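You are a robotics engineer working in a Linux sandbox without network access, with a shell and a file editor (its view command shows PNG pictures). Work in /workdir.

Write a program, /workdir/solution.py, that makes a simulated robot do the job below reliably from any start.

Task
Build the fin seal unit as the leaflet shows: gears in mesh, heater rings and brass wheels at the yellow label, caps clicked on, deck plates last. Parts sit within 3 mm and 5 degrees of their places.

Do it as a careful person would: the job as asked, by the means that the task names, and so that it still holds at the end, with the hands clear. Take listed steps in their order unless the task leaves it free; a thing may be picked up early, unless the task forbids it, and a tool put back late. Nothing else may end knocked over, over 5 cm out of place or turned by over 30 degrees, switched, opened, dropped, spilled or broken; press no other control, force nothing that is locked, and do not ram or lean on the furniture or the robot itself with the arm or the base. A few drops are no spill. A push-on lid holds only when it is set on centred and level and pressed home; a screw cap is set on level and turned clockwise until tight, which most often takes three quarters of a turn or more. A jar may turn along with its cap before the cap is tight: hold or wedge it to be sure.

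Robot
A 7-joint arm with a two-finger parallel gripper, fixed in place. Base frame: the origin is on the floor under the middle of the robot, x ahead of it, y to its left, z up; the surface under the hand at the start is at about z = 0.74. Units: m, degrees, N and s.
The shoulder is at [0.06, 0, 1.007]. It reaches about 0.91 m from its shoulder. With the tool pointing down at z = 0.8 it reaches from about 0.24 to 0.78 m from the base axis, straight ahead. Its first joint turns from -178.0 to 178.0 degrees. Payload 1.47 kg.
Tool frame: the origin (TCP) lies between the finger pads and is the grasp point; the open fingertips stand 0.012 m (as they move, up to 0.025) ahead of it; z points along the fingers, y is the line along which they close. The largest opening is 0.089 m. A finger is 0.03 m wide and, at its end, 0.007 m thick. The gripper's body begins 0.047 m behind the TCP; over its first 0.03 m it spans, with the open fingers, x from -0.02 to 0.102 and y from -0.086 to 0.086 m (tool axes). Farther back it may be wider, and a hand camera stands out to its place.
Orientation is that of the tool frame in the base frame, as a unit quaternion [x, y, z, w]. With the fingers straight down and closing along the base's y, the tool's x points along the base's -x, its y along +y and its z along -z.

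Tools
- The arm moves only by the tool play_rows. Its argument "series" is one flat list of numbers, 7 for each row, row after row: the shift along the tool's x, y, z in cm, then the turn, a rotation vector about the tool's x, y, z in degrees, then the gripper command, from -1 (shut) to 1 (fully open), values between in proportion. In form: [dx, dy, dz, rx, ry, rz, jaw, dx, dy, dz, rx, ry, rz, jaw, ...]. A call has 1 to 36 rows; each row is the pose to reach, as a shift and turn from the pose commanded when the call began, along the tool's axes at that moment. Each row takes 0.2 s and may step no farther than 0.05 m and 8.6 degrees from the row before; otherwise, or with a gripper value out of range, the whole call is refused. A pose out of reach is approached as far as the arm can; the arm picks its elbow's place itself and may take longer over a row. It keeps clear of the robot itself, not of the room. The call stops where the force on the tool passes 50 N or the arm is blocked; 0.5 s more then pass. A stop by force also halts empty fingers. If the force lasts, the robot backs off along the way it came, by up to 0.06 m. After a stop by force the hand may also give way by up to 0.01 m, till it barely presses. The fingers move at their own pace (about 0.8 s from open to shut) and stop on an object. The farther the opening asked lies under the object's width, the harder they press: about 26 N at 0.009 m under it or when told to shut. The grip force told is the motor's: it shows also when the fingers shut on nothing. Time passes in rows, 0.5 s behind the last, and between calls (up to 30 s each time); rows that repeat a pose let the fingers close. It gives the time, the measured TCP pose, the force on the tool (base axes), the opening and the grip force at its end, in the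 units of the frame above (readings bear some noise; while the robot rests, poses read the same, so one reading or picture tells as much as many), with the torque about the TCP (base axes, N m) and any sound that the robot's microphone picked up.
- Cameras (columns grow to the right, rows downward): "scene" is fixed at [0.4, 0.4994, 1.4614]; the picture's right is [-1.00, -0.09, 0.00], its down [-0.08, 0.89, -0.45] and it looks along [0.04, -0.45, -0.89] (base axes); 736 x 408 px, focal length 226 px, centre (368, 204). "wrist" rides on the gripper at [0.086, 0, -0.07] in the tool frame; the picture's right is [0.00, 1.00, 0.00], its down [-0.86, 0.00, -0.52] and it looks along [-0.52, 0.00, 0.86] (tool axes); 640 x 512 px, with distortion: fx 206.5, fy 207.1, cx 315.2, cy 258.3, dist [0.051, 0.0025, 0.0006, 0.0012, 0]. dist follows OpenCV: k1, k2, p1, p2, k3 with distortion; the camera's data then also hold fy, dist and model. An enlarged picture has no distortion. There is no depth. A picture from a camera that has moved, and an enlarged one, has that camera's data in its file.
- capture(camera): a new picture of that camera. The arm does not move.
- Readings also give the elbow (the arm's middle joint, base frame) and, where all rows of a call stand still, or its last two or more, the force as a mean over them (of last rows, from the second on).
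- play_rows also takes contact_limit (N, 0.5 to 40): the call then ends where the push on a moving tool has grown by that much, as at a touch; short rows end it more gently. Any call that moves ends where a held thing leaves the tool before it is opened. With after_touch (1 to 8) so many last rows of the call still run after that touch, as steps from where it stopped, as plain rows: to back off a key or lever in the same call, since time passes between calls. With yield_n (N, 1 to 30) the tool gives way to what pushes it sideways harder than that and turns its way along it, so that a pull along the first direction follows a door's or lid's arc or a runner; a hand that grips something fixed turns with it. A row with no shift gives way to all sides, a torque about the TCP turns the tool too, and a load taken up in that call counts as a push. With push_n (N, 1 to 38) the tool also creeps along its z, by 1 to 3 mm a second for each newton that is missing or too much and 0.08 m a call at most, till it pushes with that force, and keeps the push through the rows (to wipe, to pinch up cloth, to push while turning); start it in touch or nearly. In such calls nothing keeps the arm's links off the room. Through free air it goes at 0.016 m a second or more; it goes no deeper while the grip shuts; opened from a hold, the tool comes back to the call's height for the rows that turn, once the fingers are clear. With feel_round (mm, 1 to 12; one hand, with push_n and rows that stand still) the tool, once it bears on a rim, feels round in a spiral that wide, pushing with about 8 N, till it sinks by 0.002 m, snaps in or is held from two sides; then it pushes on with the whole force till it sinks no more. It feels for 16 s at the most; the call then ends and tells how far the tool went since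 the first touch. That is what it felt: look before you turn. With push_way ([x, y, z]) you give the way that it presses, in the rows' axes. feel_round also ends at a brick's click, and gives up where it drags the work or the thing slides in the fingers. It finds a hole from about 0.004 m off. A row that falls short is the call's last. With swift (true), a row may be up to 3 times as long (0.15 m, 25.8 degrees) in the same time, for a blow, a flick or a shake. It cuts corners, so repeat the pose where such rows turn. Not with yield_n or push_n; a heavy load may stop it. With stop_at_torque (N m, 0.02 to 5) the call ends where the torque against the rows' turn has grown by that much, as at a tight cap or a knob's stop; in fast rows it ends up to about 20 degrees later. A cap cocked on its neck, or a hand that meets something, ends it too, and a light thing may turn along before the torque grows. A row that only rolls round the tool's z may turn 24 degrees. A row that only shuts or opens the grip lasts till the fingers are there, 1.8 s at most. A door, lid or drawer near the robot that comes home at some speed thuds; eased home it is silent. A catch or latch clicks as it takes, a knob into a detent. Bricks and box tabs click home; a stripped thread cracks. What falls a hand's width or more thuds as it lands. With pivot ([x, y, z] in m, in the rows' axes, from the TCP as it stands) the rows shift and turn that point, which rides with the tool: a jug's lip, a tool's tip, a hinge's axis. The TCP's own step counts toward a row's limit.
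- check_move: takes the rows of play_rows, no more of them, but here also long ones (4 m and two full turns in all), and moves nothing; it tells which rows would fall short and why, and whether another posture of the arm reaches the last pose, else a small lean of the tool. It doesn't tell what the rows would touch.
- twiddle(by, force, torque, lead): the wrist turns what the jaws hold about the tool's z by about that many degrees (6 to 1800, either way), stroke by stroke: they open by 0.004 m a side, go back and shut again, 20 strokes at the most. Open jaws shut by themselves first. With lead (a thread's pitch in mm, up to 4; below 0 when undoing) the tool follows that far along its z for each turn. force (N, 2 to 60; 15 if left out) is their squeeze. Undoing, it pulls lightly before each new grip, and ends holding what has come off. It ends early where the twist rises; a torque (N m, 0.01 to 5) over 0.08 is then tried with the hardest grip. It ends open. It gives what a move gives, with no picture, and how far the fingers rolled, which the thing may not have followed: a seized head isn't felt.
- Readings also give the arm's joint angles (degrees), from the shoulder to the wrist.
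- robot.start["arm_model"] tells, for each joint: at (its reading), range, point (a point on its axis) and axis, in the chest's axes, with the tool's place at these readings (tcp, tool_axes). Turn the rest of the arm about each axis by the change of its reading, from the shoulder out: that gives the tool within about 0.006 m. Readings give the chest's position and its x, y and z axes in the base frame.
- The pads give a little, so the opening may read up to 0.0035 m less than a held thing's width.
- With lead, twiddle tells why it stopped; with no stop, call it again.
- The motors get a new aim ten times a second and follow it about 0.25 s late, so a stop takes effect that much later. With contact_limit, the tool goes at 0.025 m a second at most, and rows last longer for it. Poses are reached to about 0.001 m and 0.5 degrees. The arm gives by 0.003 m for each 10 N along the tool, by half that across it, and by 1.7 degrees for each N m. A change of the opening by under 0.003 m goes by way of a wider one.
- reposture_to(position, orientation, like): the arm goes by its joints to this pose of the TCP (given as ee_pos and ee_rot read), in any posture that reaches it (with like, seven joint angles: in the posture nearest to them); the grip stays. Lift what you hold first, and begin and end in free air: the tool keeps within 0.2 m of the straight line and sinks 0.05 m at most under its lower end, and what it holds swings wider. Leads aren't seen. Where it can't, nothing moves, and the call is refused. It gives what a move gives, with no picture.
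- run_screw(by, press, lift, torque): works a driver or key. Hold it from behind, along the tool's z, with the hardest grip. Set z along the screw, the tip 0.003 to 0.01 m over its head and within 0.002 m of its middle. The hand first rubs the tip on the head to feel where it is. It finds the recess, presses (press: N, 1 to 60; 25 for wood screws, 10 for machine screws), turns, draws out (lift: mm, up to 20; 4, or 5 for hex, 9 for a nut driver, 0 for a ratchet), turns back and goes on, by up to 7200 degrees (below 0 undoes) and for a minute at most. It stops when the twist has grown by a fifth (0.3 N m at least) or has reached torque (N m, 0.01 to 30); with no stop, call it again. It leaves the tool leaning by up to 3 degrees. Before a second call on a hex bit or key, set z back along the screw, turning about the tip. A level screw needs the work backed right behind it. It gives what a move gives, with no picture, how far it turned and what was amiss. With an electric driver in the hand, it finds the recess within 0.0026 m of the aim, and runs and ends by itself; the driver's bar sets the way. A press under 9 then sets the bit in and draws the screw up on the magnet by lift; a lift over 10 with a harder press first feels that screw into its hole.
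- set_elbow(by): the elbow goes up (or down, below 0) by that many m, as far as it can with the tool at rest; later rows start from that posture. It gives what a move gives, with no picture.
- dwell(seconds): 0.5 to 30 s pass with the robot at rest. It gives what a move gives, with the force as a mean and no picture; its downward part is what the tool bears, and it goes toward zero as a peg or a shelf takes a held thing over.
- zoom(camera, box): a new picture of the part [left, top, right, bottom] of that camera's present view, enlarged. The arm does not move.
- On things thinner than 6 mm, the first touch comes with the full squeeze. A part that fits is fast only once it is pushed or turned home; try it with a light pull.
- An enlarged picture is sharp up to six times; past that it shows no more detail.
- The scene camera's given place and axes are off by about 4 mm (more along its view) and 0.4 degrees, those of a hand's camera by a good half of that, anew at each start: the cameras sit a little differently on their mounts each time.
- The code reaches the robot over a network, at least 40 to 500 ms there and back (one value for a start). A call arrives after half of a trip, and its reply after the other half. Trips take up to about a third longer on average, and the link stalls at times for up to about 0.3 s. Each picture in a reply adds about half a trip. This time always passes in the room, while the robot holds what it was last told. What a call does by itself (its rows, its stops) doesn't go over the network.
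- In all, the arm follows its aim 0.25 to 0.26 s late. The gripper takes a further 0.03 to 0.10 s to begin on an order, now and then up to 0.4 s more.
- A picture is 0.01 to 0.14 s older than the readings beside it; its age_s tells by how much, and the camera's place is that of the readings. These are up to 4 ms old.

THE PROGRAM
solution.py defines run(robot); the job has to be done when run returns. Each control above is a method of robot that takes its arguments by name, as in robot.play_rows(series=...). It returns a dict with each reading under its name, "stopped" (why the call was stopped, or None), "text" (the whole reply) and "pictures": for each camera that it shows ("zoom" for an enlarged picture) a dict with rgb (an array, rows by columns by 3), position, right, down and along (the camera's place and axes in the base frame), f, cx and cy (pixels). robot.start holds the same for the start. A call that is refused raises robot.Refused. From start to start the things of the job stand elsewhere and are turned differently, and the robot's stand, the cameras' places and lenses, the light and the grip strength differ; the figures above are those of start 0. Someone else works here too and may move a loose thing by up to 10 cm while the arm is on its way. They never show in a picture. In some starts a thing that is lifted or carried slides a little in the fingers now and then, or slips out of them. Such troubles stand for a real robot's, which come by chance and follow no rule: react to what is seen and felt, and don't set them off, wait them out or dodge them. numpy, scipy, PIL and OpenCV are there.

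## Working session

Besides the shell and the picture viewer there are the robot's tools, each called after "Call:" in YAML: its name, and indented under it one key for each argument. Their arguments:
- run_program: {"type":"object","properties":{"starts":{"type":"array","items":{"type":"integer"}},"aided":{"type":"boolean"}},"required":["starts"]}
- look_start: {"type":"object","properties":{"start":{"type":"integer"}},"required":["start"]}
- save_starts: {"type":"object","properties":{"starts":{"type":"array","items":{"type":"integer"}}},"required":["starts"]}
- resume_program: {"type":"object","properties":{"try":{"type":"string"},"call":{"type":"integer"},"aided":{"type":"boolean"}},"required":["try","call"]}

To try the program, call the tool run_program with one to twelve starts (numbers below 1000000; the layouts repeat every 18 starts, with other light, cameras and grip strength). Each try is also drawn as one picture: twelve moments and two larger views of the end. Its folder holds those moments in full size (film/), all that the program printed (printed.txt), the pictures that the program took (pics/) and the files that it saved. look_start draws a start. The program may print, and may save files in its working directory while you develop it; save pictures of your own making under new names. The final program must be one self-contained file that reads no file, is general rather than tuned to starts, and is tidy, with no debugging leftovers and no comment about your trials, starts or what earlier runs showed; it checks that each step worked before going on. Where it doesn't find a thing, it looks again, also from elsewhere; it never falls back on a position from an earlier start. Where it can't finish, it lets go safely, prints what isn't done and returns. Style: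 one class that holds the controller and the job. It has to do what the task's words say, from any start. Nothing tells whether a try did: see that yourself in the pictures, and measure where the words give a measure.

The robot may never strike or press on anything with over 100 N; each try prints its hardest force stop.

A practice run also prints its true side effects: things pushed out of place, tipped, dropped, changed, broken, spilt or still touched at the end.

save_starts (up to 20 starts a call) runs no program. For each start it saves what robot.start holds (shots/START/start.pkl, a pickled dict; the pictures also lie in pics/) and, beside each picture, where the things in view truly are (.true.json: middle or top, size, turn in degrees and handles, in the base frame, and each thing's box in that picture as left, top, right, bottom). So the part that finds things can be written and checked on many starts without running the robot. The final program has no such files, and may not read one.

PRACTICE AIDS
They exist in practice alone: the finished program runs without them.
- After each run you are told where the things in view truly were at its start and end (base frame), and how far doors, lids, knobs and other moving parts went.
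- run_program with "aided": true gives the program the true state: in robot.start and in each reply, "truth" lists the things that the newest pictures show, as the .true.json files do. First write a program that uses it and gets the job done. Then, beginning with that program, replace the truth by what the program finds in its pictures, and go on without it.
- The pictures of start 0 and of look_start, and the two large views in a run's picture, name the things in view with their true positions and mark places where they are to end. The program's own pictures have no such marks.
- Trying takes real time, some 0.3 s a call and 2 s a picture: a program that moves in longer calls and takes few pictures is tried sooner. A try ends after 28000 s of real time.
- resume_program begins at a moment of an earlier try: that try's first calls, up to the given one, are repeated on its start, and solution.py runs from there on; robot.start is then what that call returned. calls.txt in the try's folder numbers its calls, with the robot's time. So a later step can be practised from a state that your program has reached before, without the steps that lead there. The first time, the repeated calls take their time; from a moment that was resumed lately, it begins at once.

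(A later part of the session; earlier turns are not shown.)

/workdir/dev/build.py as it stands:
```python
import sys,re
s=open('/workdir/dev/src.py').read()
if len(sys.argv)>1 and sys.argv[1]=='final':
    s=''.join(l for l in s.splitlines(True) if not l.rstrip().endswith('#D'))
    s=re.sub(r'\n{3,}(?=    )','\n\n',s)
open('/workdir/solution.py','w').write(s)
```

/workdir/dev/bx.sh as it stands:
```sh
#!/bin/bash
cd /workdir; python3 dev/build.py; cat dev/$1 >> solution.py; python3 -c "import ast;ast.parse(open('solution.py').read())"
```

```bash
cd /workdir && grep -n '    def \|^class \|^def ' dev/src.py
```

```text
78:class FinSealBuilder:
84:    def __init__(self, robot):
118:    def note(self, *words):  #D
122:    def keep(self, tag, picture, **more):  #D
129:    def wrap(angle, period=360.0):
133:    def ramp(x, zero, one):
137:    def spin(degrees):
141:    def yaw(rot):
147:    def lean(rot):
152:    def place(frame, points):
156:    def local(frame, points):
159:    def chain(self, outer, inner):
162:    def invert(self, frame):
166:    def turned(frame, pivot, degrees):
172:    def lifted(frame, by):
175:    def flat(self, xy, yaw=0.0):
179:    def downward(self, heading, tilt=0.0):
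183:    def polar(self, pos):
187:    def around(self, radius, bearing, z):
191:    def circle(x, y, z, radius, count=24):
197:    def rectangle(xs, ys, z, spacing):
211:    def fingertip(opening):
215:    def hand_blocks(self, opening):
227:    def hand_corners(self, opening):
232:    def hand_gaps(self, tool, opening, points):
239:    def clearances(self, tool, opening, obstacles):
244:    def wrist_room(self, tool, obstacles):
247:    def solids(self, name, spacing):
249:        def disc(x, y, radius):
252:        def block(xs, ys):
270:    def surface(self, name, spacing=4 * MM):
285:    def shell(self, name, frame, spacing=4 * MM):
288:    def things(self, without=None):
295:    def obstacles(self, without=None, spacing=4 * MM):
299:    def spare_reach(self, tool):
306:    def is_easy(self, tool):
318:    def in_reach(self, tool):
327:    def raised(self, tool):
332:    def leaned(self, tool, pivot):
340:    def wrist_turn(self, tool):
345:    def measured(self):
348:    def play(self, waypoints, step=0.03, **options):
377:    def check_grip(self):
384:    def rise(self, by, **options):
387:    def rise_clear(self):
393:    def settle(self, goal, within=0.6 * MM, lever=0.06):
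403:    def set_fingers(self, opening):
407:    def posture(self, goal):
421:    def mend_posture(self):
431:    def arc(self, start, goal):
444:    def travel(self, goal):
463:    def look(self, points, lowest_row=400):
480:    def prepare(self, picture):
494:    def camera(self, view, mount=None):
501:    def project(self, view, points, mount=None):
507:    def sample(image, uv):
511:    def past_hand(self, view):
522:    def plane(corner, step, z):
526:    def top_view(self, view, corner, size, step, z):
536:    def hue(rgb):
540:    def colours(self, rgb, seen, step):
573:    def round_parts(self, view, centre, half):
597:    def likeness(self, maps, name, cell, step, wall):
603:        def ring(layer, inner, outer, shift=0.0):
619:    def oblongs(self, layer, corner, half_size):
636:    def plates(self, views, metal, corner):
648:    def find_base(self, red, gold):
659:    def find_leaflet(self, paper):
675:    def covers(self, name, frame, xy):
683:    def remember(self, found):
696:    def coincides(self, part, others, within):
701:    def forget(self, part):
704:    def on_map(self, layer, points):
707:    def survey(self, with_base=False):
711:        def view_at(bearing):
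733:    def table_maps(self, view):
736:    def map_cells(self, z):
740:    def digest(self, views, with_base=False):
768:    def edges(self, name, eye):
791:    def teeth_edges(self, kind, eye):
811:    def visible(self, view, name, frame):
830:    def normals(self, view, frame, edges):
837:    def strength(self, slopes, uv, normals):
843:    def scale(view, frame):
847:    def best_match(self, view, name, frames, shifts):
867:    def fit(self, views, name, frame, freedom, ranges, axes=None, calibrate=False):
879:        def unpack(x):
884:        def misses(x, matches):
906:    def nearest_edges(self, view, frame, edges, reach):
922:    def grid(reach, step):
926:    def measure(self, view, name, frame):
939:    def span(self, name, frame, margin):
944:    def overlook(self, point, heading, tilt, distance, above=0.34):
950:    def measure_base(self):
975:    def locate_base(self):
988:    def silhouette(self, view, points, margin):
996:    def broad(mask, radius):
1002:    def prisms(self, things):
1007:    def load_on(self, view, plate):
1021:    def idler_map(self, view, maps, things, loads):
1031:    def evidence(self, view, name, things):
1057:    def depth(self, view, points):
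1064:    def pattern(self, name):
1073:        def add(line, one, other, sharp=1):
1107:    def agreement(self, views, pattern, places, turns):
1133:    def find_pose(self, views, name, places):
1141:        def sunk(places, turns):
1146:        def rated(places, turns):
1150:        def bettered(places, turns, count, largest, smallest):
1189:    def votes(self, views, name, cells):
1198:    def any_lying(self, views, name, centre, half, expected):
1229:    def is_credible(self, part, colour, outline, found, expected):
1240:    def is_borne(self, part, others):
1247:    def squared(self, name, frame):
1255:    def middle(self, part):
1258:    def hunt(self, name, point, half=0.16):
1278:    def lies_on(self, upper, lower):
1284:    def weigh(self, views, name):
1292:    def heights(self, things):
1300:    def suspects(self, views, name):
1312:    def seat(self, slot):
1315:    def grasp(self, name, frame, heading, tilt=0.0):
1325:    def rate(self, tool, opening, obstacles):
1331:    def failed_at(self, point):
1335:    def choose_grasp(self, part):
1347:        def rating(way):
1357:    def sight(self, frame, half, lowest_row=400):
1368:    def searches(self, name):
1379:    def find(self, name):
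1381:        def rank(part):
1384:        def is_sure(part):
1397:    def approach(self, part):
1413:    def examine(self, part):
1428:    def pick(self, part):
1448:    def close_on(self, part, tool, width):
1462:    def fetch(self, name):
1476:    def is_awkward(self, part):
1486:    def pinches(self, name, frame):
1504:    def stray_poses(self, part):
1523:    def laying(self, name, hold, width):
1540:    def choose_pinch(self, part):
1570:    def least_room(tried):
1575:    def crowding(room):
1578:    def backed(self, tool, by):
1581:    def way_out(self, part, tool, width):
1588:        def rubbing(shift):
1600:    def reach_in(self, part, tool, opening):
1614:    def pushes(self, part, obstacles):
1619:        def freedom(bearing):
1637:    def nudge(self, part):
1666:    def tipping(self, part, opening):
1694:    def turn_over(self, part, opening, poses, standing):
1709:    def rescue(self, part):
1738:    def free_spot(self, attitude):
1760:    def put_down(self):
1782:    def let_go(self, by_way_of=None):
1792:    def tool_for(self, goal):
1796:    def choose_pose(self, slot):
1806:    def base_in_place(self):
1817:    def measure_hold(self, lead):
1829:        def spun(frame):
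1849:    def lower(self, tool):
1856:    def wiggle(self, slot, on_top):
1868:    def press(self, reach):
1875:    def press_from_above(self, slot):
1887:    def try_cap(self, slot):
1904:    def insert(self, slot, tool, lead):
1921:    def install(self, slot):
1937:    def is_seated(self, slot, least_share=0.5):
1949:    def has_landed(self, slot):
1958:    def nearest_pose(self, slot, tool):
1967:    def recover(self, name):
1976:    def fit_next(self, attempt):
1995:    def withdraw(self, attempt):
2007:    def persist(self, step, attempts=ATTEMPTS):
2021:    def build(self):
2031:def run(robot):
```

```bash
cd /workdir && sed -n 1,130p dev/src.py
```

```text
"""Builds the fin seal unit: gears, idler, rings and spacers, wheels, caps and deck plates."""
import itertools
import sys  #D
from collections import namedtuple

import cv2
import numpy as np
from scipy.spatial import cKDTree
from scipy.spatial.transform import Rotation

MM = 1e-3
UP = np.array([0.0, 0.0, 1.0])

# A frame is a place and an orientation. A part's frame lies in the middle of its underside.
Frame = namedtuple("Frame", "pos rot")

# The part in the hand: its frame in the tool's as it was taken and as it is now, and the width of the grip.
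Held = namedtuple("Held", "name frame taken width")

# grip: width between the fingers; floor: height of the part's surface under the fingertips;
# band: radii of the face whose colour tells the kind; rims: radii of the edges on its top.
Kind = namedtuple("Kind", "radius height grip floor band rims teeth root", defaults=(0, 0.0))
KINDS = {
    "steel gear": Kind(0.0271, 0.019, 0.022, 0.0073, (0.008, 0.021), (0.0105, 0.0068), 20, 0.02165),
    "idler": Kind(0.0221, 0.019, 0.022, 0.0073, (0.009, 0.016), (0.0105, 0.0068), 16, 0.01675),
    "heater ring": Kind(0.0175, 0.014, 0.035, 0.0, (0.008, 0.0165), (0.0172, 0.0066)),
    "spacer": Kind(0.011, 0.014, 0.022, 0.0, (0.0073, 0.0102), (0.01045, 0.0068)),
    "brass wheel": Kind(0.0245, 0.013, 0.049, 0.0, (0.009, 0.023), (0.0238, 0.0068)),
    "green wheel": Kind(0.0245, 0.013, 0.049, 0.0, (0.0195, 0.0235), (0.024, 0.01835, 0.0068)),
    "cap": Kind(0.011, 0.0135, 0.022, 0.0, (0.0, 0.0095), (0.01025,)),
    "deck plate": Kind(0.12, 0.0203, 0.012, 0.0054, (), ()),
}

REVERSIBLE = ("heater ring", "spacer", "brass wheel", "green wheel")
SHINY = ("heater ring", "spacer", "deck plate")
BORE = 0.0068

# The base's x runs along its length, toward the yellow label's end; the labels lie at -y.
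BASE_HALF = (0.125, 0.068)
BASE_TOP, STUB_TOP, SHAFT_TOP, POST_TOP, PIN_TOP = 0.017, 0.040, 0.072, 0.080, 0.0866
POST_X, POST_Y = (0.0984, 0.1096), (0.0136, 0.0494)
PIN = (0.104, 0.022)
LABELS, LABEL_Y = ((-0.0801, -0.0099), (0.012, 0.078)), (-0.0658, -0.0544)
HOT = ((0.045, -0.025), (0.045, 0.025))
COLD = ((-0.045, -0.025), (-0.045, 0.025))
STUB = (0.0, 0.025)

# A deck plate's x runs along its length; the rail lies at +y. On its back, it slopes by BACK_SLOPE degrees.
PLATE_HALF, BACK_SLOPE = (0.118, 0.025), 21.4
RAIL_Y, HOLE_Y, HOLE_RADIUS = (0.013, 0.0247), -0.00606, 0.00386

# The places in the leaflet's order: kind, place on the base, turn in degrees.
Slot = namedtuple("Slot", "name xy z turn")
SLOTS = (
    [Slot("steel gear", xy, BASE_TOP, 9 * (xy[1] > 0)) for xy in HOT + COLD]
    + [Slot("idler", STUB, BASE_TOP, 0)]
    + [Slot("heater ring", xy, 0.036, 0) for xy in HOT]
    + [Slot("spacer", xy, 0.036, 0) for xy in COLD]
    + [Slot("brass wheel", xy, 0.050, 0) for xy in HOT]
    + [Slot("green wheel", xy, 0.050, 0) for xy in COLD]
    + [Slot("cap", xy, 0.063, 0) for xy in HOT + COLD]
    + [Slot("deck plate", (0.0, side * (PIN[1] - HOLE_Y)), POST_TOP, 90 - 90 * side) for side in (1, -1)]
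)

FULL_OPENING, TIPPING_OPENING, FINGER_GAP = 0.0889, 0.056, 0.009
WRIST_BACK, WRIST_SIDE, ARM_LENGTH = 0.247, 0.076, 0.638
UPPER_ARM, FOREARM, FOREARM_KINK = 0.297, 0.351, 12.7
WRIST_TURN = 165
SIDE_GIVE = 0.2 * MM
HAND_MARGINS = np.array([0, 0, 0, 0.001, 0.003, 0.007, 0.008])
TRAVEL_HEIGHT = 0.14
PUSH = 0.05
MAP_STEP, MAP_SIZE = 0.004, 520
SWEEPS = ((1, 0.57), (-1, 0.6), (1, 0.46), (-1, 0.5))
ATTEMPTS = 10


class FinSealBuilder:
    """The arm's controller, the camera's work and the job itself.

    A step that does not work raises RuntimeError; the job then frees the hand, looks again and tries anew.
    """

    def __init__(self, robot):
        self.robot = robot
        self.state = start = robot.start
        self.aim = self.measured()
        self.opening = FULL_OPENING
        self.shoulder = np.add(start["chest position"], start["arm_model"]["point"][1])
        self.lens = start["pictures"]["wrist"]
        self.eye = np.array([0.086, 0.0, -0.0706])
        self.eye_axes = np.array([[0, 1, 0], [-0.8557, 0, -0.5175], [-0.5175, 0, 0.8557]])
        self.mount = np.zeros(6)
        # The table's hue in this light follows from that of the gripper's body, at the picture's foot.
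        self.tone = np.median(self.hue(self.lens["rgb"][470:505, 200:440]), axis=(0, 1)) + [0.06, 0.16]
        self.table = 0.74
        self.map_corner = self.shoulder[:2] - MAP_STEP * MAP_SIZE / 2
        self.bare = np.zeros((MAP_SIZE, MAP_SIZE), np.uint8)
        self.tabletop = np.zeros((MAP_SIZE, MAP_SIZE), np.float32)
        self.relief = np.zeros((MAP_SIZE, MAP_SIZE), np.float32)
        self.leaflet = np.zeros((0, 3))
        self.surfaces = {}
        self.attitudes = self.downward(0) * Rotation.from_euler(
            "XY", list(itertools.product(range(-30, 31, 5), range(-45, 66, 5))), degrees=True)
        self.base = None
        self.loose = []
        self.done = []
        self.held = None
        self.clicked = False
        self.focus = self.aim.pos
        self.failures = []
        self.leniency = 0.0
        self.sweeps = itertools.cycle(SWEEPS)
        self.shots = 0  #D
        self.log = open("log.txt", "w")  #D
        self.truth = None  #D

    def note(self, *words):  #D
        with np.printoptions(precision=2, suppress=True, linewidth=200):  #D
            print(f"[{self.state['time_s']:.0f}s p{self.shots}]", *[round(w, 3) if isinstance(w, float) else w for w in words], file=self.log, flush=True)  #D

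    def keep(self, tag, picture, **more):  #D
        import pickle  #D
        pickle.dump(dict(picture=picture, mount=self.mount, table=self.table, base=self.base and tuple(self.base), tool=tuple(self.measured()), width=self.state["width"], truth=self.truth, tone=self.tone, loose=[dict(p, frame=tuple(p["frame"])) for p in self.loose], **more), open(f"v{self.shots:03d}_{tag}.pkl", "wb"))  #D

    # ---------------------------------------------------------------- geometry

    @staticmethod
    def wrap(angle, period=360.0):
        return (angle + period / 2) % period - period / 2
```

```bash
cd /workdir && sed -n 1305,1800p dev/src.py
```

```text
        votes *= cv2.erode(self.tabletop, np.ones((7, 7), np.uint8))
        peaks = (votes == cv2.dilate(votes, np.ones((41, 41), np.uint8))) & (votes > 0.35)
        self.note("suspects", np.c_[votes[peaks], cells[peaks] * 1000])  #D
        return cells[peaks][np.argsort(-votes[peaks])]

    # ---------------------------------------------------------------- picking

    def seat(self, slot):
        return self.chain(self.base, Frame(np.r_[slot.xy, slot.z], self.spin(slot.turn)))

    def grasp(self, name, frame, heading, tilt=0.0):
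        """The tool's pose for taking the part, the fingertips' lowest corner just over its floor."""
        kind, lean = KINDS[name], np.radians(tilt)
        point = self.place(frame, [0, np.mean(RAIL_Y) if name == "deck plate" else 0, 0])
        tip = point + (kind.floor + 3.2 * MM + 0.015 * np.sin(lean)) * UP
        if tilt:
            tip += self.spin(heading).apply([0.0105 * np.cos(lean), 0, 0])
        rot = self.downward(heading, tilt)
        return Frame(tip - self.fingertip(kind.grip) * rot.apply(UP), rot)

    def rate(self, tool, opening, obstacles):
        """How good a pose is to come down to: room for the hand, then an easy posture."""
        turn, room = abs(self.wrist_turn(tool)), np.minimum(self.clearances(tool, opening, obstacles), 0.008)
        return (0.6 * room.min() + 0.4 * room.mean() - (turn > WRIST_TURN)
                - 1e-5 * abs(turn - 90) - 3e-6 * abs(self.wrist_turn(tool) - self.wrist_turn(self.aim)))

    def failed_at(self, point):
        """The tool's poses in the attempts that failed at this place."""
        return [tool for place, tool in self.failures if np.linalg.norm(place[:2] - point[:2]) < 0.015]

    def choose_grasp(self, part):
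        """The heading and tilt for taking a part; the hand leans only for what lies far out."""
        name, frame = part["name"], part["frame"]
        bearing = self.polar(frame.pos)[1]
        if name == "deck plate":
            ways = [(self.yaw(frame.rot) + turn, 0) for turn in (0, 180)]
        else:
            ways = [(bearing + turn, 0) for turn in range(-160, 161, 10)]
            ways += [(bearing + turn, tilt) for turn in range(-30, 31, 10) for tilt in (20, 30, 40, 50)]
        obstacles, opening = self.obstacles(part), KINDS[name].grip + 0.012
        tried = [self.yaw(tool.rot) for tool in self.failed_at(frame.pos)]

        def rating(way):
            (heading, tilt), tool = way, self.grasp(name, frame, *way)
            spare = min(self.spare_reach(tool), self.spare_reach(self.lifted(tool, 0.06)))
            lack = 30 * min(spare, 0) + 0.5 * min(spare - 0.01, 0) * (tilt > 0)
            return (self.rate(tool, opening, obstacles) + lack - 0.006 * (tilt > 0) - 5e-5 * tilt
                    - 0.002 * sum(abs(self.wrap(heading - before)) < 45 for before in tried))

        self.note("grasp way", np.array(max(ways, key=rating)) - [bearing, 0], "rating", 1000 * max(map(rating, ways)), "r", self.polar(frame.pos)[0])  #D
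        return max(ways, key=rating)

    def sight(self, frame, half, lowest_row=400):
        """Looks round a place; gives the parts that lie there."""
        view = self.look(self.place(frame, self.circle(0, 0, 0.01, half)[:, :3]), lowest_row)
        found = self.round_parts(view, frame.pos, half)
        if half > PLATE_HALF[0] + 0.02:
            corner, size = frame.pos[:2] - 0.28, int(0.56 / MAP_STEP)
            maps = self.top_view(view, corner, size, MAP_STEP, self.table + 0.01)
            found += self.plates([view], maps["deck plate"], corner)
        self.note("sight", [(p["name"][:5], round(p["score"], 2), *np.round(p["frame"].pos[:2] * 1000).astype(int).tolist()) for p in found])  #D
        return found

    def searches(self, name):
        """Looks for a missing part ever farther afield, pausing after each look."""
        yield
        if self.failures:
            yield self.hunt(name, self.base.pos)
        for _ in range(2):
            views = self.survey()
            yield
            for point in self.suspects(views, name)[:3]:
                yield self.hunt(name, point, 0.16 if name == "deck plate" else 0.09)

    def find(self, name):
        """The part of that kind to take next, a stray before all others. Any that is missing is looked for."""
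        def rank(part):
            return part["score"] - 0.1 * len(self.failed_at(self.middle(part)))

        def is_sure(part):
            return part["score"] > 0.6 and (part.get("stray", False) or len(self.failed_at(self.middle(part))) < 2)

        needed = sum(slot.name == name for slot in SLOTS[len(self.done):])
        for _ in self.searches(name):
            parts = [part for part in self.loose if part["name"] == name]
            if sum(map(is_sure, parts)) >= needed or any(part.get("stray") and rank(part) > 0.65 for part in parts):
                break
        if not parts:
            self.leniency = min(self.leniency + 0.04, 0.1)
            raise RuntimeError(f"no {name} was found")
        return max(sorted(parts, key=rank)[-needed:], key=lambda part: rank(part) + 0.5 * part.get("stray", False))

    def approach(self, part):
        """Brings the hand over the part and sees whether it still lies there; gives it as now seen."""
        name, self.focus = part["name"], part["frame"].pos
        self.opening = FULL_OPENING
        self.travel(self.raised(self.grasp(name, part["frame"], *self.choose_grasp(part))))
        found = self.sight(part["frame"], 0.18 if name == "deck plate" else 0.125)
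        self.forget(part)
        self.remember(found)
        same = [other for other in self.loose if other["name"] == name and not other.get("stray") and any(
            seen["name"] == name and self.covers(name, other["frame"], seen["frame"].pos) for seen in found)]
        if not same:
            raise RuntimeError(f"the {name} is not where it was seen")
        part = max(same, key=lambda p: p["score"] - 5 * np.linalg.norm(p["frame"].pos - self.focus))
        self.focus = part["frame"].pos
        return part

    def examine(self, part):
        """Measures a loose part in a close picture."""
        name, frame = part["name"], part["frame"]
        view = self.look(self.span(name, frame, 0.011))
        frame, share = self.measure(view, name, frame)
        self.note("measured", name, share, frame.pos * 1000, self.yaw(frame.rot), "moved", (frame.pos - part["frame"].pos) * 1000)  #D
        if share < 0.65:
            raise RuntimeError(f"the {name} does not lie as it was seen")
        if name == "cap":
            _, with_bore = self.fit([view], "spacer", frame, (0.5 * MM, 0.5 * MM, 0, 0, 0, 0), (0.7 * MM,))
            self.note("bore", with_bore - share)  #D
            if with_bore > share - 0.12:
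                raise RuntimeError("the cap lies upside down")
        part["frame"] = frame

    def pick(self, part):
        """Takes the part from the table; gives the tilt that this needed."""
        part = self.approach(part)
        name, kind = part["name"], KINDS[part["name"]]
        heading, tilt = self.choose_grasp(part)
        tool = self.grasp(name, part["frame"], heading, tilt)
        self.travel(self.raised(tool))
        self.opening = kind.grip + 0.012
        if not self.play([self.lifted(tool, 0.04)], contact_limit=8):
            raise RuntimeError(f"something stands over the {name}")
        self.examine(part)
        if name == "deck plate":
            heading += self.wrap(self.yaw(part["frame"].rot) - heading, 180)
        tool = self.grasp(name, part["frame"], heading, tilt)
        self.settle(self.lifted(tool, 0.022), 0.8 * MM)
        if not self.rise(tool.pos[2] - self.measured().pos[2], contact_limit=6):
            raise RuntimeError(f"the fingers met something beside the {name}")
        self.close_on(part, tool, kind.grip)
        return tilt

    def close_on(self, part, tool, width):
        """Shuts the fingers on the part and makes sure that they have it."""
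        self.set_fingers(0.0)
        self.note("gripped", self.state["width"], self.state["grasp_force"], self.state["wrist_force"], self.state["moment"], self.local(self.measured(), tool.pos) * 1000)  #D
        if abs(self.state["width"] - width + MM) > 3 * MM:
            raise RuntimeError(f"the {part['name']} is not between the fingers")
        meant = self.chain(self.invert(tool), part["frame"])
        x, _, z = self.local(self.measured(), part["frame"].pos)
        hold = Frame(np.array([x, meant.pos[1], z]), meant.rot)
        self.held = Held(part["name"], hold, hold, width)
        self.forget(part)
        cleared = (self.span(part["name"], part["frame"], 0.012)[:, :2] - self.map_corner) / MAP_STEP
        cv2.fillConvexPoly(self.bare, cv2.convexHull(cleared.astype(np.int32)), 1)

    def fetch(self, name):
        """Gets a part of that kind upright into the hand; a stray, or one from far out, is first laid down anew."""
        part = self.find(name)
        for _ in range(8):
            if self.is_awkward(part):
                part = self.rescue(part)
            elif self.pick(part):
                part = self.put_down()
            else:
                return
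        raise RuntimeError(f"the {name} could not be set upright")

    # ---------------------------------------------------------------- picking up a stray

    def is_awkward(self, part):
        """Whether the usual grip won't do: the part is a stray or hemmed in, or that grip has failed on it."""
        name, frame = part["name"], part["frame"]
        if part.get("stray") or len(self.failed_at(self.middle(part))) > 1:
            return True
        tool = self.grasp(name, frame, *self.choose_grasp(part))
        self.note("finger room", 1000 * self.clearances(tool, KINDS[name].grip + 0.012, self.obstacles(part)))  #D
        room = self.clearances(tool, KINDS[name].grip + 0.012, self.obstacles(part))
        return room[:2].min() < 1.5 * MM or room.min() < -MM

    def pinches(self, name, frame):
        """The ways to pinch a part, in its own frame: closing direction, width and the points that bear."""
        kind = KINDS[name]
        if name == "deck plate":
            bands = ((kind.grip, np.mean(RAIL_Y), (0.01, kind.height)), (2 * PLATE_HALF[1], 0, (0, kind.floor)))
            ways = [([0, side, 0], width, [[x, y, z] for x in (-0.008, 0.008) for z in np.linspace(*zs, 3)])
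                    for width, y, zs in bands for side in (-1, 1)]
            ways += [(side * UP, kind.floor, [[x, y, kind.floor / 2] for x in (-0.008, 0.008) for y in (-0.024, -0.02)])
                     for side in (-1, 1)]
            return [(closing, width, np.add(points, [x, 0, 0]))
                    for closing, width, points in ways for x in (0, -0.025, 0.025)]
        top, up = kind.floor or kind.height, frame.rot.inv().apply(UP)
        ways = [(side * UP, top, self.circle(0, 0, top / 2, kind.radius - 3 * MM)[:, :3]) for side in (-1, 1)]
        for width, low, high in {(kind.grip, kind.floor, kind.height), (2 * kind.radius, 0, top)}:
            ways += [(self.spin(np.degrees(np.arctan2(up[1], up[0])) + turn).apply([1, 0, 0]), width,
                      np.linspace(low, high, 5)[:, None] * UP) for turn in range(0, 360, 15)]
        return ways

    def stray_poses(self, part):
        """The tool's poses that pinch the part, each with the width and with how well the pads cover it."""
        frame = part["frame"]
        for closing, width, points in self.pinches(part["name"], frame):
            y = frame.rot.apply(closing)
            if abs(y[2]) > 0.6:
                continue
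            roll = Rotation.from_euler("x", -np.arcsin(y[2]))
            for tilt in range(-30, 61, 10):
                rot = self.downward(np.degrees(np.arctan2(y[1], y[0])) + 90) * roll * Rotation.from_euler(
                    "y", tilt, degrees=True)
                seen = rot.inv().apply(self.place(frame, points))
                for aside, depth in itertools.product((-8 * MM, 0, 8 * MM), np.array([4, 7, 10, 14]) * MM):
                    tip = np.r_[seen.mean(0)[:2] + [aside, 0], seen[:, 2].min() + depth]
                    inside = np.minimum(0.015 - abs(seen[:, 0] - tip[0]), tip[2] - seen[:, 2])
                    cover = min(self.ramp(inside, 0, 6 * MM).sum() / 4, 1)
                    if cover > 0.3:
                        yield Frame(rot.apply(tip - self.fingertip(width) * UP), rot), width, cover

    def laying(self, name, hold, width):
        """The hand's best attitude for setting the part down, how far from ideal that is and the gap left under it.

        A part rights itself from a moderate lean; failing that, it is best stood squarely on its side.
        """
        kind, ups = KINDS[name], self.attitudes.inv().apply(UP)
        corners = self.hand_corners(width)
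        hand = ((corners @ ups.T).min(axis=(1, 2)) - HAND_MARGINS[:, None]).min(0)
        gap = np.maximum((self.shell(name, hold, 6 * MM) @ ups.T).min(0) - hand + MM, 0)
        upright = ups @ hold.rot.apply(UP)
        lean = np.degrees(np.arccos(np.clip(abs(upright) if name in REVERSIBLE else upright, -1, 1)))
        tipping = np.degrees(np.arctan2(min(kind.radius, 0.025), kind.floor or kind.height / 2))
        miss = np.where(lean < tipping - 10, lean, 90 + 4 * abs(lean - 90)) + 6 * gap / MM + 1000 * (gap > 6 * MM)
        miss += 1000 * (name == "deck plate") * (abs(ups @ hold.rot.apply([1, 0, 0])) > 0.1)
        best = np.argmin(miss + 5 * abs(ups[:, 0]) + 15 * abs(ups[:, 1]))
        return self.attitudes[best], miss[best], gap[best]

    def choose_pinch(self, part):
        """A pose and width for taking a stray, if any: room for the hand, a sure grip, a way to set it upright."""
        name, frame = part["name"], part["frame"]
        everything = np.vstack([self.obstacles(part), self.shell(name, frame)])
        obstacles = everything[np.linalg.norm(everything - self.middle(part), axis=1) < 0.3]
        tried, rated = self.failed_at(self.middle(part)), []
        for tool, width, cover in self.stray_poses(part):
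            lowest = (self.hand_corners(width) @ tool.rot.as_matrix()[2]).min(axis=(1, 2)) + tool.pos[2]
            if (lowest - HAND_MARGINS).min() > self.table + MM and self.is_easy(tool):
                miss = self.laying(name, self.chain(self.invert(tool), frame), width)[1]
                again = sum((tool.rot * before.rot.inv()).magnitude() < np.radians(25) for before in tried)
                off_middle = abs(self.local(tool, self.middle(part))[0]) * (name == "deck plate")
                rated.append((40 * cover - np.clip(miss, 10, 200) - 0.15 * (180 - self.lean(tool.rot)) - 25 * again
                              - 300 * off_middle, tool, width))
        best = (-np.inf,)
        for rating, tool, width in sorted(rated, key=lambda way: -way[0]):
            if rating < best[0]:
                break
            room, before = min(3.5 * MM, self.wrist_room(tool, everything)), self.backed(tool, 0.03)
            for pose in (tool, self.backed(tool, 0.015), before, self.lifted(before, 0.03)):
< truncated lines 256-262 >
...best[3], "turn", self.wrist_turn(best[2]), "x,y up", np.degrees(np.arcsin(best[2].rot.as_matrix()[2, :2])), "miss, gap", np.multiply(self.laying(name, self.chain(self.invert(best[2]), frame), best[3])[1:], [1, 1000]))  #D
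        return best[2:]

    @staticmethod
    def least_room(tried):
        """The clearance at which the hand still feels its way in; it uses up its margins as attempts fail."""
        return -MM * min(1 + 1.5 * len(tried), 5)

    @staticmethod
    def crowding(room):
        return 1e4 * (3.5 * MM - room) + 8e4 * max(MM - room, 0)

    def backed(self, tool, by):
        return Frame(self.place(tool, -by * UP), tool.rot)

    def way_out(self, part, tool, width):
        """The shift, before going straight up, on which the part and the hand rub least on other things."""
        surface, obstacles = self.surface(part["name"], 3 * MM), self.obstacles(part, 2 * MM)
        obstacles = obstacles[np.linalg.norm(obstacles - tool.pos, axis=1) < 0.2]
        solid = np.hypot(surface[:, 0], surface[:, 1]) > BORE + 2 * MM
        body, tree = self.place(part["frame"], surface[solid, :3] - MM * surface[solid, 3:]), cKDTree(obstacles)

        def rubbing(shift):
            length, upward = np.linalg.norm(shift), np.outer(range(3, 70, 3), MM * UP)
            way = np.vstack([np.linspace(shift, 0, int(length / 0.003), False), shift + upward])
            hits = np.isfinite(tree.query(body + way[:, None], distance_upper_bound=1.5 * MM)[0]).sum()
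            room = min(self.clearances(Frame(tool.pos + by, tool.rot), width, obstacles[::3]).min()
                       for by in way[:-8:4])
            return hits / len(body) + 5 * length + 200 * max(-room, 0)

        return min((self.spin(self.yaw(self.base.rot) + bearing).apply([length, 0, rise]) * MM
                    for length in (0, 3, 6, 10, 15, 25, 40) for rise in (2, 2 + length / 2)
                    for bearing in range(0, 360, 30 if length else 360)), key=rubbing)

    def reach_in(self, part, tool, opening):
        """Brings the fingers gently down their own length to a pose beside the part."""
        before = self.backed(tool, 0.03)
        self.travel(self.lifted(self.raised(before), max(before.pos[2] - self.table - 0.1, 0)))
        self.opening = opening
        if not self.play([self.lifted(before, 0.03), before], contact_limit=8):
            raise RuntimeError(f"something stands over the {part['name']}")
        self.settle(before, MM)
        self.play([Frame(self.aim.pos + tool.pos - before.pos, self.aim.rot)], contact_limit=6)
        self.note("at stray", self.local(self.measured(), tool.pos) * 1000, self.state["joint angles"])  #D
        self.look(self.span(part["name"], part["frame"], 0.02))  #D
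        if np.linalg.norm(self.measured().pos - tool.pos) > 5 * MM:
            raise RuntimeError(f"the fingers met something beside the {part['name']}")

    def pushes(self, part, obstacles):
        """Ways to push a part into the open with one finger: a rating, the first pose, the opening and the shift."""
        middle, shell = self.middle(part), self.shell(part["name"], part["frame"])
        tree = cKDTree(obstacles[obstacles[:, 2] > shell[:, 2].min() + 4 * MM])

        def freedom(bearing):
            gaps = tree.query(middle + np.outer(np.linspace(0.01, PUSH, 9), self.spin(bearing).apply([1, 0, 0])))[0]
            beyond = middle + self.spin(bearing).apply([[PUSH + 0.03, 0, 0]])
            return gaps.min() + 0.3 * min(gaps[-1], 0.03) + self.on_map(self.tabletop, beyond)[0]

        for bearing in sorted(np.arange(0, 360, 15) + self.yaw(self.base.rot), key=freedom)[-8:]:
            (way, across), free = self.spin(bearing).apply(np.eye(3)[:2]), freedom(bearing)
            for turn, opening, side in itertools.product((0, 90, 180, 270), (0.0, 0.03, 0.06, FULL_OPENING), (-1, 1)):
                rot = self.downward(bearing + turn)
                half, breadth = (0.015, 1) if turn % 180 == 0 else (0.004 + 0.0075 * (opening == 0), 2.7)
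                touch = Frame(middle - way * (((middle - shell) @ way).max() + half)
                              - rot.apply([0, side * (opening / 2 + 0.004), self.fingertip(opening)]), rot)
                if abs(self.wrist_turn(touch)) > WRIST_TURN or self.spare_reach(self.lifted(touch, 0.03)) < 0:
                    continue
                for gap, aside, up in np.array(list(itertools.product((1.5, 4, 8), range(-4, 5, 2), (-2, 1, 4)))) * MM:
                    tool = Frame(touch.pos - gap * way + breadth * aside * across + up * UP, rot)
                    yield free - 0.3 * abs(aside) - 0.5 * up, tool, opening, PUSH * way

    def nudge(self, part):
        """Pushes a part that the fingers cannot get round out into the open."""
        obstacles, tried = self.obstacles(part), self.failed_at(self.middle(part))
        away = np.linalg.norm(obstacles - self.middle(part), axis=1)
        shell, close, obstacles = self.shell(part["name"], part["frame"]), obstacles[away < 0.06], obstacles[away < 0.3]
        best = (-np.inf,)
        for rating, tool, opening, shift in sorted(self.pushes(part, obstacles), key=lambda push: -push[0]):
            rating -= 0.005 * sum(np.linalg.norm(tool.pos[:2] - before.pos[:2]) < 0.01 for before in tried)
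            room = 3 * MM
            for share, points in [(0, close), (0, shell)] + [(share, obstacles) for share in (0, 0.5, 1, 0.25, 0.75)]:
                room = min(room, self.clearances(Frame(tool.pos + share * shift, tool.rot), opening, points).min())
                if room < self.least_room(tried) or rating + 4 * room <= best[0]:
                    break
            else:
                best = rating + 4 * room, tool, opening, shift
                self.last = room  #D
        if len(best) == 1:
            raise RuntimeError(f"the fingers cannot get at the {part['name']}")
        _, tool, opening, shift = best
        self.note("nudge", best[0] * 1000, "room", self.last * 1000, self.local(self.base, tool.pos) * 1000, self.yaw(tool.rot) - self.yaw(self.base.rot), opening, self.base.rot.inv().apply(shift) * 1000)  #D
        self.failures.append((self.focus, tool))
        self.reach_in(part, tool, opening)
        self.play([Frame(self.aim.pos + shift, self.aim.rot)], contact_limit=8)
        self.look(self.span(part["name"], part["frame"], 0.06))  #D
        self.play([Frame(self.aim.pos - 0.04 * shift, self.aim.rot)])
        self.rise_clear()
        part.update(frame=Frame(part["frame"].pos + 0.8 * shift, part["frame"].rot), stray=True)
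        return part

    def tipping(self, part, opening):
        """For a deck plate on its back with room beside it: the poses that tip it onto the rail's side, and its frame.

        One fingertip bears on the ridge over the rail and follows it round one of the rail's edges, then the other.
        """
        name, frame = part["name"], part["frame"]
        height, rail, inset = KINDS[name].height, PLATE_HALF[1] - RAIL_Y[0], 4.5 * MM
        foot, way = self.place(frame, [0, RAIL_Y[0], height]), frame.rot.apply([0, 1, 0]) * [1, 1, 0]
        if name != "deck plate" or abs(180 - self.lean(frame.rot) - BACK_SLOPE) > 6 or foot[2] > self.table + 4 * MM:
            return None
        foot[2], way = self.table, way / np.linalg.norm(way)
        standing = Frame(foot + (rail + height) * way + PLATE_HALF[1] * UP,
                         Rotation.from_matrix(np.c_[np.cross(UP, way), -UP, -way]))
        # The fingertip's places in the plate's cross-section: the real part runs along way, the imaginary one up.
        tips = np.r_[(rail + 1j * height) * np.exp(1j * np.radians(np.linspace(BACK_SLOPE, 0, 4))) - inset,
                     rail + (1j * height - inset) * np.exp(-1j * np.radians(np.arange(7, 71, 7)))]
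        tips = np.r_[tips[0] + 1j * MM, tips - 3j * MM, rail + height + MM + 0.012j]
        rot = min((self.downward(self.yaw(frame.rot) + turn) for turn in (0, 180)),
                  key=lambda rot: abs(self.wrist_turn(Frame(foot, rot))))
        poses = [Frame(foot + (tip.real - opening / 2) * way + (tip.imag + self.fingertip(opening)) * UP, rot)
                 for tip in tips]
        poses.append(Frame(self.place(standing, [0, -0.012, KINDS[name].floor / 2]) + self.fingertip(0.0) * UP, rot))
        obstacles = self.obstacles(part)
        room = min(cKDTree(obstacles).query(self.shell(name, standing))[0].min() - 3 * MM,
                   *(min(self.spare_reach(pose), *self.clearances(pose, opening, obstacles)) for pose in poses))
        self.note("tipping room", room * 1000)  #D
        return (poses, standing) if room > 2 * MM else None

    def turn_over(self, part, opening, poses, standing):
        """Tips a deck plate up from its back, takes it by the sheet and lays it down the right way up."""
        self.reach_in(part, poses[0], opening)
        slack = self.aim.pos - self.measured().pos
        for pose in poses[1:-1]:  #X
            self.play([Frame(pose.pos + slack, self.aim.rot)])  #X
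            self.note("tip", (self.measured().pos - pose.pos) * 1000, self.state["wrist_force"])  #X
        self.look(self.span(part["name"], standing, 0.03))  #X
        poses = poses[-2:]  #X
        if not self.play([Frame(pose.pos + slack, self.aim.rot) for pose in poses[1:]], 0.01):
            raise RuntimeError("the deck plate does not tip")
        part["frame"] = standing
        self.close_on(part, poses[-1], KINDS["deck plate"].floor)
        return self.put_down()

    def rescue(self, part):
        """Takes a stray from where it fell and lays it on the table, as upright as one grip allows."""
        name, self.focus = part["name"], self.middle(part)
        found = self.hunt(name, self.focus, KINDS[name].radius + 0.04) or self.hunt(name, self.focus)
        if not found:
            raise RuntimeError(f"the {name} is not where it was seen")
        part = min(found, key=lambda new: np.linalg.norm(self.middle(new) - self.focus))
        self.focus = self.middle(part)
        if not self.is_awkward(part):
            return part
        tipping = self.tipping(part, TIPPING_OPENING)
        if tipping:
            return self.turn_over(part, TIPPING_OPENING, *tipping)
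        pinch = self.choose_pinch(part)
        if pinch is None:
            return self.nudge(part)
        tool, width = pinch
        shift = self.way_out(part, tool, width)
        self.reach_in(part, tool, width + FINGER_GAP)
        self.close_on(part, tool, width)
        aside = Frame(self.aim.pos + shift, self.aim.rot)
        if not self.play([aside, self.lifted(aside, max(self.table + 0.13 - aside.pos[2], 0.02))], contact_limit=15):
            self.play([tool], contact_limit=8)
            self.held = None
            raise RuntimeError(f"the {name} is caught")
        return self.put_down()

    # ---------------------------------------------------------------- putting down

    def free_spot(self, attitude):
        """The tool's pose for laying the part in the hand well within reach, best where the table was seen bare."""
        name, hold, _, width = self.held
        bare, inland = (cv2.distanceTransform(np.uint8(layer), cv2.DIST_L2, 3) * MAP_STEP
                        for layer in (self.bare, self.tabletop))
        obstacles, here, now = self.obstacles(), self.polar(self.aim.pos)[1], self.wrist_turn(self.aim)
        tree, turns, spots = cKDTree(obstacles[:, :2]), (np.clip(now, -160, 160), 0, 50, -50, 90, -90, 130, -130), []
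        for radius, bearing, turn in itertools.product(np.arange(0.42, 0.7, 0.02), here + np.arange(-90, 91, 3), turns):
            rot = self.spin(bearing + turn) * attitude
            points = self.shell(name, Frame(np.zeros(3), rot * hold.rot), 0.012)
            offset = self.around(radius, bearing, self.table) - np.r_[points.mean(0)[:2], points[:, 2].min()]
            tool, rim = Frame(offset - rot.apply(hold.pos), rot), (points + offset)[:, :2]
            gap = tree.query(rim)[0].min() if self.on_map(inland, rim).min() > 0.015 else 0
            if gap > 0.008:
                spots.append((min(gap, self.on_map(bare, rim).min(), 0.05) + 0.3 * min(gap, 0.05)
                              - 0.02 * np.linalg.norm(tool.pos[:2] - self.aim.pos[:2]) - 6e-5 * abs(turn - now), tool))
        for _, tool in sorted(spots, key=lambda spot: -spot[0]):
            if self.is_easy(tool) and self.is_easy(self.lifted(tool, 0.04)) and min(
                    self.wrist_room(tool, obstacles), *self.clearances(tool, width + 0.012, obstacles)) > 0.01:
                return tool
        raise RuntimeError("there is no free place on the table")

    def put_down(self):
        """Lays the part in the hand on a free place, as upright as can be; gives it as a loose part."""
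        name, hold, _, width = self.held
        attitude, miss, gap = self.laying(name, hold, width)
        for _ in range(3):
            tool = self.lifted(self.free_spot(attitude), gap)
            self.travel(self.raised(tool))
            self.play([self.lifted(tool, 0.06), self.lifted(tool, 0 if gap else -6 * MM)], contact_limit=4)
            frame = self.chain(self.measured(), hold)
            self.note("put down", frame.pos * 1000, "lean", self.lean(frame.rot), "gap", gap * 1000, "left", (self.measured().pos - tool.pos) * 1000, self.state["joint angles"])  #D
            if self.measured().pos[2] < tool.pos[2] + 0.012 + 0.02 * (name == "deck plate"):
                break
            col, row = ((frame.pos[:2] - self.map_corner) / MAP_STEP).astype(int)
            self.bare[row - 10:row + 11, col - 10:col + 11] = 0
        self.let_go(self.backed(self.aim, 0.02))
        part = {"name": name, "frame": frame, "score": 1.0, "stray": miss > 10}
        if not part["stray"]:
            part["frame"] = self.flat(self.middle(part), self.yaw(frame.rot))
        self.look(self.span(name, frame, 0.03))  #D
        self.loose.append(part)
        return part

    def let_go(self, by_way_of=None):
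        """Opens the fingers just clear of whatever is between them and goes up."""
        self.held = None
        self.set_fingers(min(max(self.state["width"] + FINGER_GAP, self.opening), FULL_OPENING))
        if by_way_of:
            self.play([by_way_of])
        self.rise_clear()

    # ---------------------------------------------------------------- fitting

    def tool_for(self, goal):
        """The tool's pose that brings the part in the hand to the goal."""
        return self.leaned(self.chain(goal, self.invert(self.held.frame)), goal.pos)

    def choose_pose(self, slot):
        """Of the turns at which the part fits its place, the one that leaves the hand most room."""
        kind, seat = KINDS[slot.name], self.seat(slot)
        turns = [0] if slot.name == "deck plate" else np.arange(0, 360, 360 / (kind.teeth or 45))
        tools = [self.tool_for(Frame(seat.pos, self.spin(turn) * seat.rot)) for turn in turns]
```

```bash
cd /workdir && dev/bx.sh exp_flip.py && echo built
```

```text
built
```

Call:
run_program:
  starts: [1066,1067,1068,1069]
  aided: true

```text
start 1066: the program ran to its end; ended at 381 s after 176 calls; force stops 0; side effects: none; picture: runs/038_start1066/film.png
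truly, at the start (base frame, m): fin seal base middle [0.614, -0.201, 0.783], turned -90.0 degrees; steel gear middle [0.416, -0.017, 0.749], turned -100.0 degrees; plain spacer middle [0.548, 0.283, 0.747], turned 107.0 degrees; green pulling wheel middle [0.375, -0.391, 0.746], turned -101.0 degrees; steel gear middle [0.441, 0.075, 0.749], turned 37.0 degrees; plain spacer middle [0.528, 0.239, 0.747], turned -118.0 degrees; green pulling wheel middle [0.546, -0.413, 0.746], turned -50.0 degrees; steel gear middle [0.549, -0.018, 0.749], turned -84.0 degrees; heater ring middle [0.504, -0.562, 0.747], turned 11.0 degrees; brass sealing wheel middle [0.457, -0.442, 0.746], turned -49.0 degrees; steel gear middle [0.553, 0.163, 0.749], turned 14.0 degrees; heater ring middle [0.487, -0.632, 0.747], turned 50.0 degrees; brass sealing wheel middle [0.585, -0.501, 0.746], turned 119.0 degrees; nylon idler gear middle [0.634, 0.057, 0.749], turned 95.0 degrees; deck plate middle [0.376, -0.195, 0.75], turned -90.0 degrees; deck plate middle [0.469, -0.191, 0.75], turned -84.0 degrees
truly, at the end (base frame, m): fin seal base middle [0.614, -0.201, 0.783], turned -90.0 degrees; steel gear middle [0.416, -0.017, 0.749], turned -100.0 degrees; green pulling wheel middle [0.375, -0.391, 0.746], turned -101.0 degrees; steel gear middle [0.441, 0.075, 0.749], turned 37.0 degrees; green pulling wheel middle [0.546, -0.413, 0.746], turned -50.0 degrees; steel gear middle [0.549, -0.018, 0.749], turned -84.0 degrees; heater ring middle [0.504, -0.562, 0.747], turned 11.0 degrees; brass sealing wheel middle [0.457, -0.442, 0.746], turned -49.0 degrees; steel gear middle [0.553, 0.163, 0.749], turned 14.0 degrees; heater ring middle [0.487, -0.632, 0.747], turned 50.0 degrees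; brass sealing wheel middle [0.585, -0.501, 0.746], turned 119.0 degrees; nylon idler gear middle [0.634, 0.057, 0.749], turned 95.0 degrees; deck plate middle [0.376, -0.195, 0.75], turned -90.0 degrees; deck plate middle [0.48, -0.186, 0.745], turned 87.0 degrees; shaft cap middle [0.651, -0.419, 0.747], turned -38.0 degrees; shaft cap middle [0.749, -0.522, 0.747], turned 178.0 degrees
[([0.376, -0.195, 0.75], 0), ([0.483, -0.199, 0.765], 90)]
[([0.376, -0.195, 0.75], 0), ([0.48, -0.185, 0.745], 158)]
Attempt 1: the deck plate is not between the fingers.
[([0.376, -0.195, 0.75], 0), ([0.478, -0.186, 0.745], 158)]
Attempt 2: the deck plate is not between the fingers.

start 1067: the program ran to its end; ended at 680 s after 232 calls; force stops 0; side effects: fin gear is still touched; picture: runs/038_start1067/film.png
truly, at the start (base frame, m): fin seal base middle [0.525, 0.428, 0.783], turned -54.0 degrees; steel gear middle [0.233, 0.409, 0.749], turned 81.0 degrees; plain spacer middle [0.164, 0.438, 0.747], turned -105.0 degrees; green pulling wheel middle [0.514, 0.168, 0.746], turned 51.0 degrees; steel gear middle [0.15, 0.517, 0.749], turned 43.0 degrees; plain spacer middle [0.105, 0.67, 0.747], turned -62.0 degrees; green pulling wheel middle [0.578, 0.226, 0.746], turned -40.0 degrees; steel gear middle [0.359, 0.549, 0.749], turned -16.0 degrees; heater ring middle [0.732, 0.047, 0.747], turned -7.0 degrees; brass sealing wheel middle [0.619, 0.1, 0.746], turned -80.0 degrees; steel gear middle [0.276, 0.498, 0.749], turned 173.0 degrees; heater ring middle [0.863, 0.11, 0.747], turned 162.0 degrees; brass sealing wheel middle [0.689, 0.252, 0.746], turned -173.0 degrees; nylon idler gear middle [0.411, 0.657, 0.749], turned -172.0 degrees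; deck plate middle [0.337, 0.27, 0.75], turned -44.0 degrees; deck plate middle [0.407, 0.337, 0.75], turned -45.0 degrees
truly, at the end (base frame, m): fin seal base middle [0.525, 0.428, 0.783], turned -54.0 degrees; steel gear middle [0.233, 0.409, 0.749], turned 81.0 degrees; plain spacer middle [0.164, 0.438, 0.747], turned -105.0 degrees; green pulling wheel middle [0.514, 0.168, 0.746], turned 51.0 degrees; steel gear middle [0.15, 0.517, 0.749], turned 43.0 degrees; plain spacer middle [0.105, 0.67, 0.747], turned -62.0 degrees; green pulling wheel middle [0.578, 0.226, 0.746], turned -40.0 degrees; steel gear middle [0.359, 0.549, 0.749], turned -16.0 degrees; heater ring middle [0.732, 0.047, 0.747], turned -7.0 degrees; brass sealing wheel middle [0.619, 0.1, 0.746], turned -80.0 degrees; steel gear middle [0.262, 0.502, 0.749], turned -173.0 degrees; heater ring middle [0.863, 0.11, 0.747], turned 162.0 degrees; brass sealing wheel middle [0.689, 0.252, 0.746], turned -173.0 degrees; nylon idler gear middle [0.411, 0.657, 0.749], turned -172.0 degrees; deck plate middle [0.337, 0.27, 0.75], turned -44.0 degrees; deck plate middle [0.365, 0.398, 0.745], turned 142.0 degrees
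[([0.337, 0.27, 0.75], 0), ([0.435, 0.349, 0.745], 158)]
Attempt 1: the deck plate is not between the fingers.
[([0.337, 0.27, 0.75], 0), ([0.367, 0.401, 0.745], 158)]
Attempt 2: the fingers met something beside the deck plate.

start 1068: the program ran to its end; ended at 292 s after 124 calls; force stops 0; side effects: none; picture: runs/038_start1068/film.png
truly, at the start (base frame, m): fin seal base middle [0.672, -0.03, 0.783], turned -74.0 degrees; steel gear middle [0.441, 0.176, 0.749], turned -161.0 degrees; plain spacer middle [0.677, 0.19, 0.747], turned 122.0 degrees; green pulling wheel middle [0.419, -0.327, 0.746], turned 174.0 degrees; steel gear middle [0.428, 0.294, 0.749], turned -125.0 degrees; plain spacer middle [0.62, 0.381, 0.747], turned 180.0 degrees; green pulling wheel middle [0.502, -0.27, 0.746], turned 154.0 degrees; steel gear middle [0.558, 0.154, 0.749], turned 0.0 degrees; heater ring middle [0.519, -0.435, 0.747], turned 82.0 degrees; brass sealing wheel middle [0.523, -0.357, 0.746], turned -107.0 degrees; steel gear middle [0.537, 0.279, 0.749], turned -87.0 degrees; heater ring middle [0.645, -0.499, 0.747], turned 125.0 degrees; brass sealing wheel middle [0.61, -0.367, 0.746], turned 10.0 degrees; nylon idler gear middle [0.757, 0.189, 0.749], turned -176.0 degrees; deck plate middle [0.433, -0.026, 0.75], turned -94.0 degrees; deck plate middle [0.521, -0.084, 0.75], turned -87.0 degrees
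truly, at the end (base frame, m): fin seal base middle [0.672, -0.03, 0.783], turned -74.0 degrees; steel gear middle [0.441, 0.176, 0.749], turned -161.0 degrees; plain spacer middle [0.677, 0.19, 0.747], turned 122.0 degrees; green pulling wheel middle [0.419, -0.327, 0.746], turned 174.0 degrees; steel gear middle [0.428, 0.294, 0.749], turned -125.0 degrees; plain spacer middle [0.62, 0.381, 0.747], turned 180.0 degrees; green pulling wheel middle [0.502, -0.27, 0.746], turned 154.0 degrees; steel gear middle [0.558, 0.154, 0.749], turned 0.0 degrees; heater ring middle [0.519, -0.435, 0.747], turned 82.0 degrees; brass sealing wheel middle [0.523, -0.357, 0.746], turned -107.0 degrees; steel gear middle [0.537, 0.279, 0.749], turned -87.0 degrees; heater ring middle [0.645, -0.499, 0.747], turned 125.0 degrees; brass sealing wheel middle [0.61, -0.367, 0.746], turned 10.0 degrees; nylon idler gear middle [0.757, 0.189, 0.749], turned -176.0 degrees; deck plate middle [0.433, -0.026, 0.75], turned -94.0 degrees; deck plate middle [0.563, -0.152, 0.75], turned 113.0 degrees
[([0.433, -0.026, 0.75], 0), ([0.568, -0.063, 0.758], 21)]
[([0.433, -0.026, 0.75], 0), ([0.58, -0.052, 0.758], 21)]
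ok

start 1069: the program ran to its end; ended at 287 s after 119 calls; force stops 0; side effects: none; picture: runs/038_start1069/film.png
truly, at the start (base frame, m): fin seal base middle [0.446, 0.46, 0.783], turned 136.0 degrees; steel gear middle [0.152, 0.397, 0.749], turned -93.0 degrees; plain spacer middle [0.056, 0.525, 0.747], turned 32.0 degrees; green pulling wheel middle [0.478, 0.153, 0.746], turned 54.0 degrees; steel gear middle [0.138, 0.523, 0.749], turned -133.0 degrees; green pulling wheel middle [0.55, 0.279, 0.746], turned -37.0 degrees; steel gear middle [0.25, 0.528, 0.749], turned 160.0 degrees; heater ring middle [0.751, 0.021, 0.747], turned 136.0 degrees; brass sealing wheel middle [0.525, 0.089, 0.746], turned 54.0 degrees; steel gear middle [0.2, 0.598, 0.749], turned 36.0 degrees; heater ring middle [0.665, 0.219, 0.747], turned 112.0 degrees; brass sealing wheel middle [0.589, 0.167, 0.746], turned -34.0 degrees; nylon idler gear middle [0.309, 0.597, 0.749], turned -46.0 degrees; deck plate middle [0.269, 0.257, 0.75], turned -44.0 degrees; deck plate middle [0.354, 0.312, 0.75], turned -47.0 degrees; shaft cap middle [0.243, 0.641, 0.747], turned 32.0 degrees
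truly, at the end (base frame, m): fin seal base middle [0.446, 0.46, 0.783], turned 136.0 degrees; steel gear middle [0.152, 0.397, 0.749], turned -93.0 degrees; plain spacer middle [0.056, 0.525, 0.747], turned 32.0 degrees; green pulling wheel middle [0.478, 0.153, 0.746], turned 54.0 degrees; steel gear middle [0.138, 0.523, 0.749], turned -133.0 degrees; green pulling wheel middle [0.55, 0.279, 0.746], turned -37.0 degrees; steel gear middle [0.25, 0.528, 0.749], turned 160.0 degrees; heater ring middle [0.751, 0.021, 0.747], turned 136.0 degrees; brass sealing wheel middle [0.525, 0.089, 0.746], turned 54.0 degrees; steel gear middle [0.2, 0.598, 0.749], turned 36.0 degrees; heater ring middle [0.665, 0.219, 0.747], turned 112.0 degrees; brass sealing wheel middle [0.589, 0.167, 0.746], turned -34.0 degrees; nylon idler gear middle [0.309, 0.597, 0.749], turned -46.0 degrees; deck plate middle [0.269, 0.257, 0.75], turned -44.0 degrees; deck plate middle [0.371, 0.356, 0.745], turned 131.0 degrees; shaft cap middle [0.685, 0.293, 0.747], turned 13.0 degrees
[([0.269, 0.257, 0.75], 0), ([0.364, 0.35, 0.745], 158)]
Attempt 1: the deck plate is not between the fingers.
[([0.269, 0.257, 0.75], 0), ([0.367, 0.353, 0.745], 158)]
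Attempt 2: the deck plate is not between the fingers.
```

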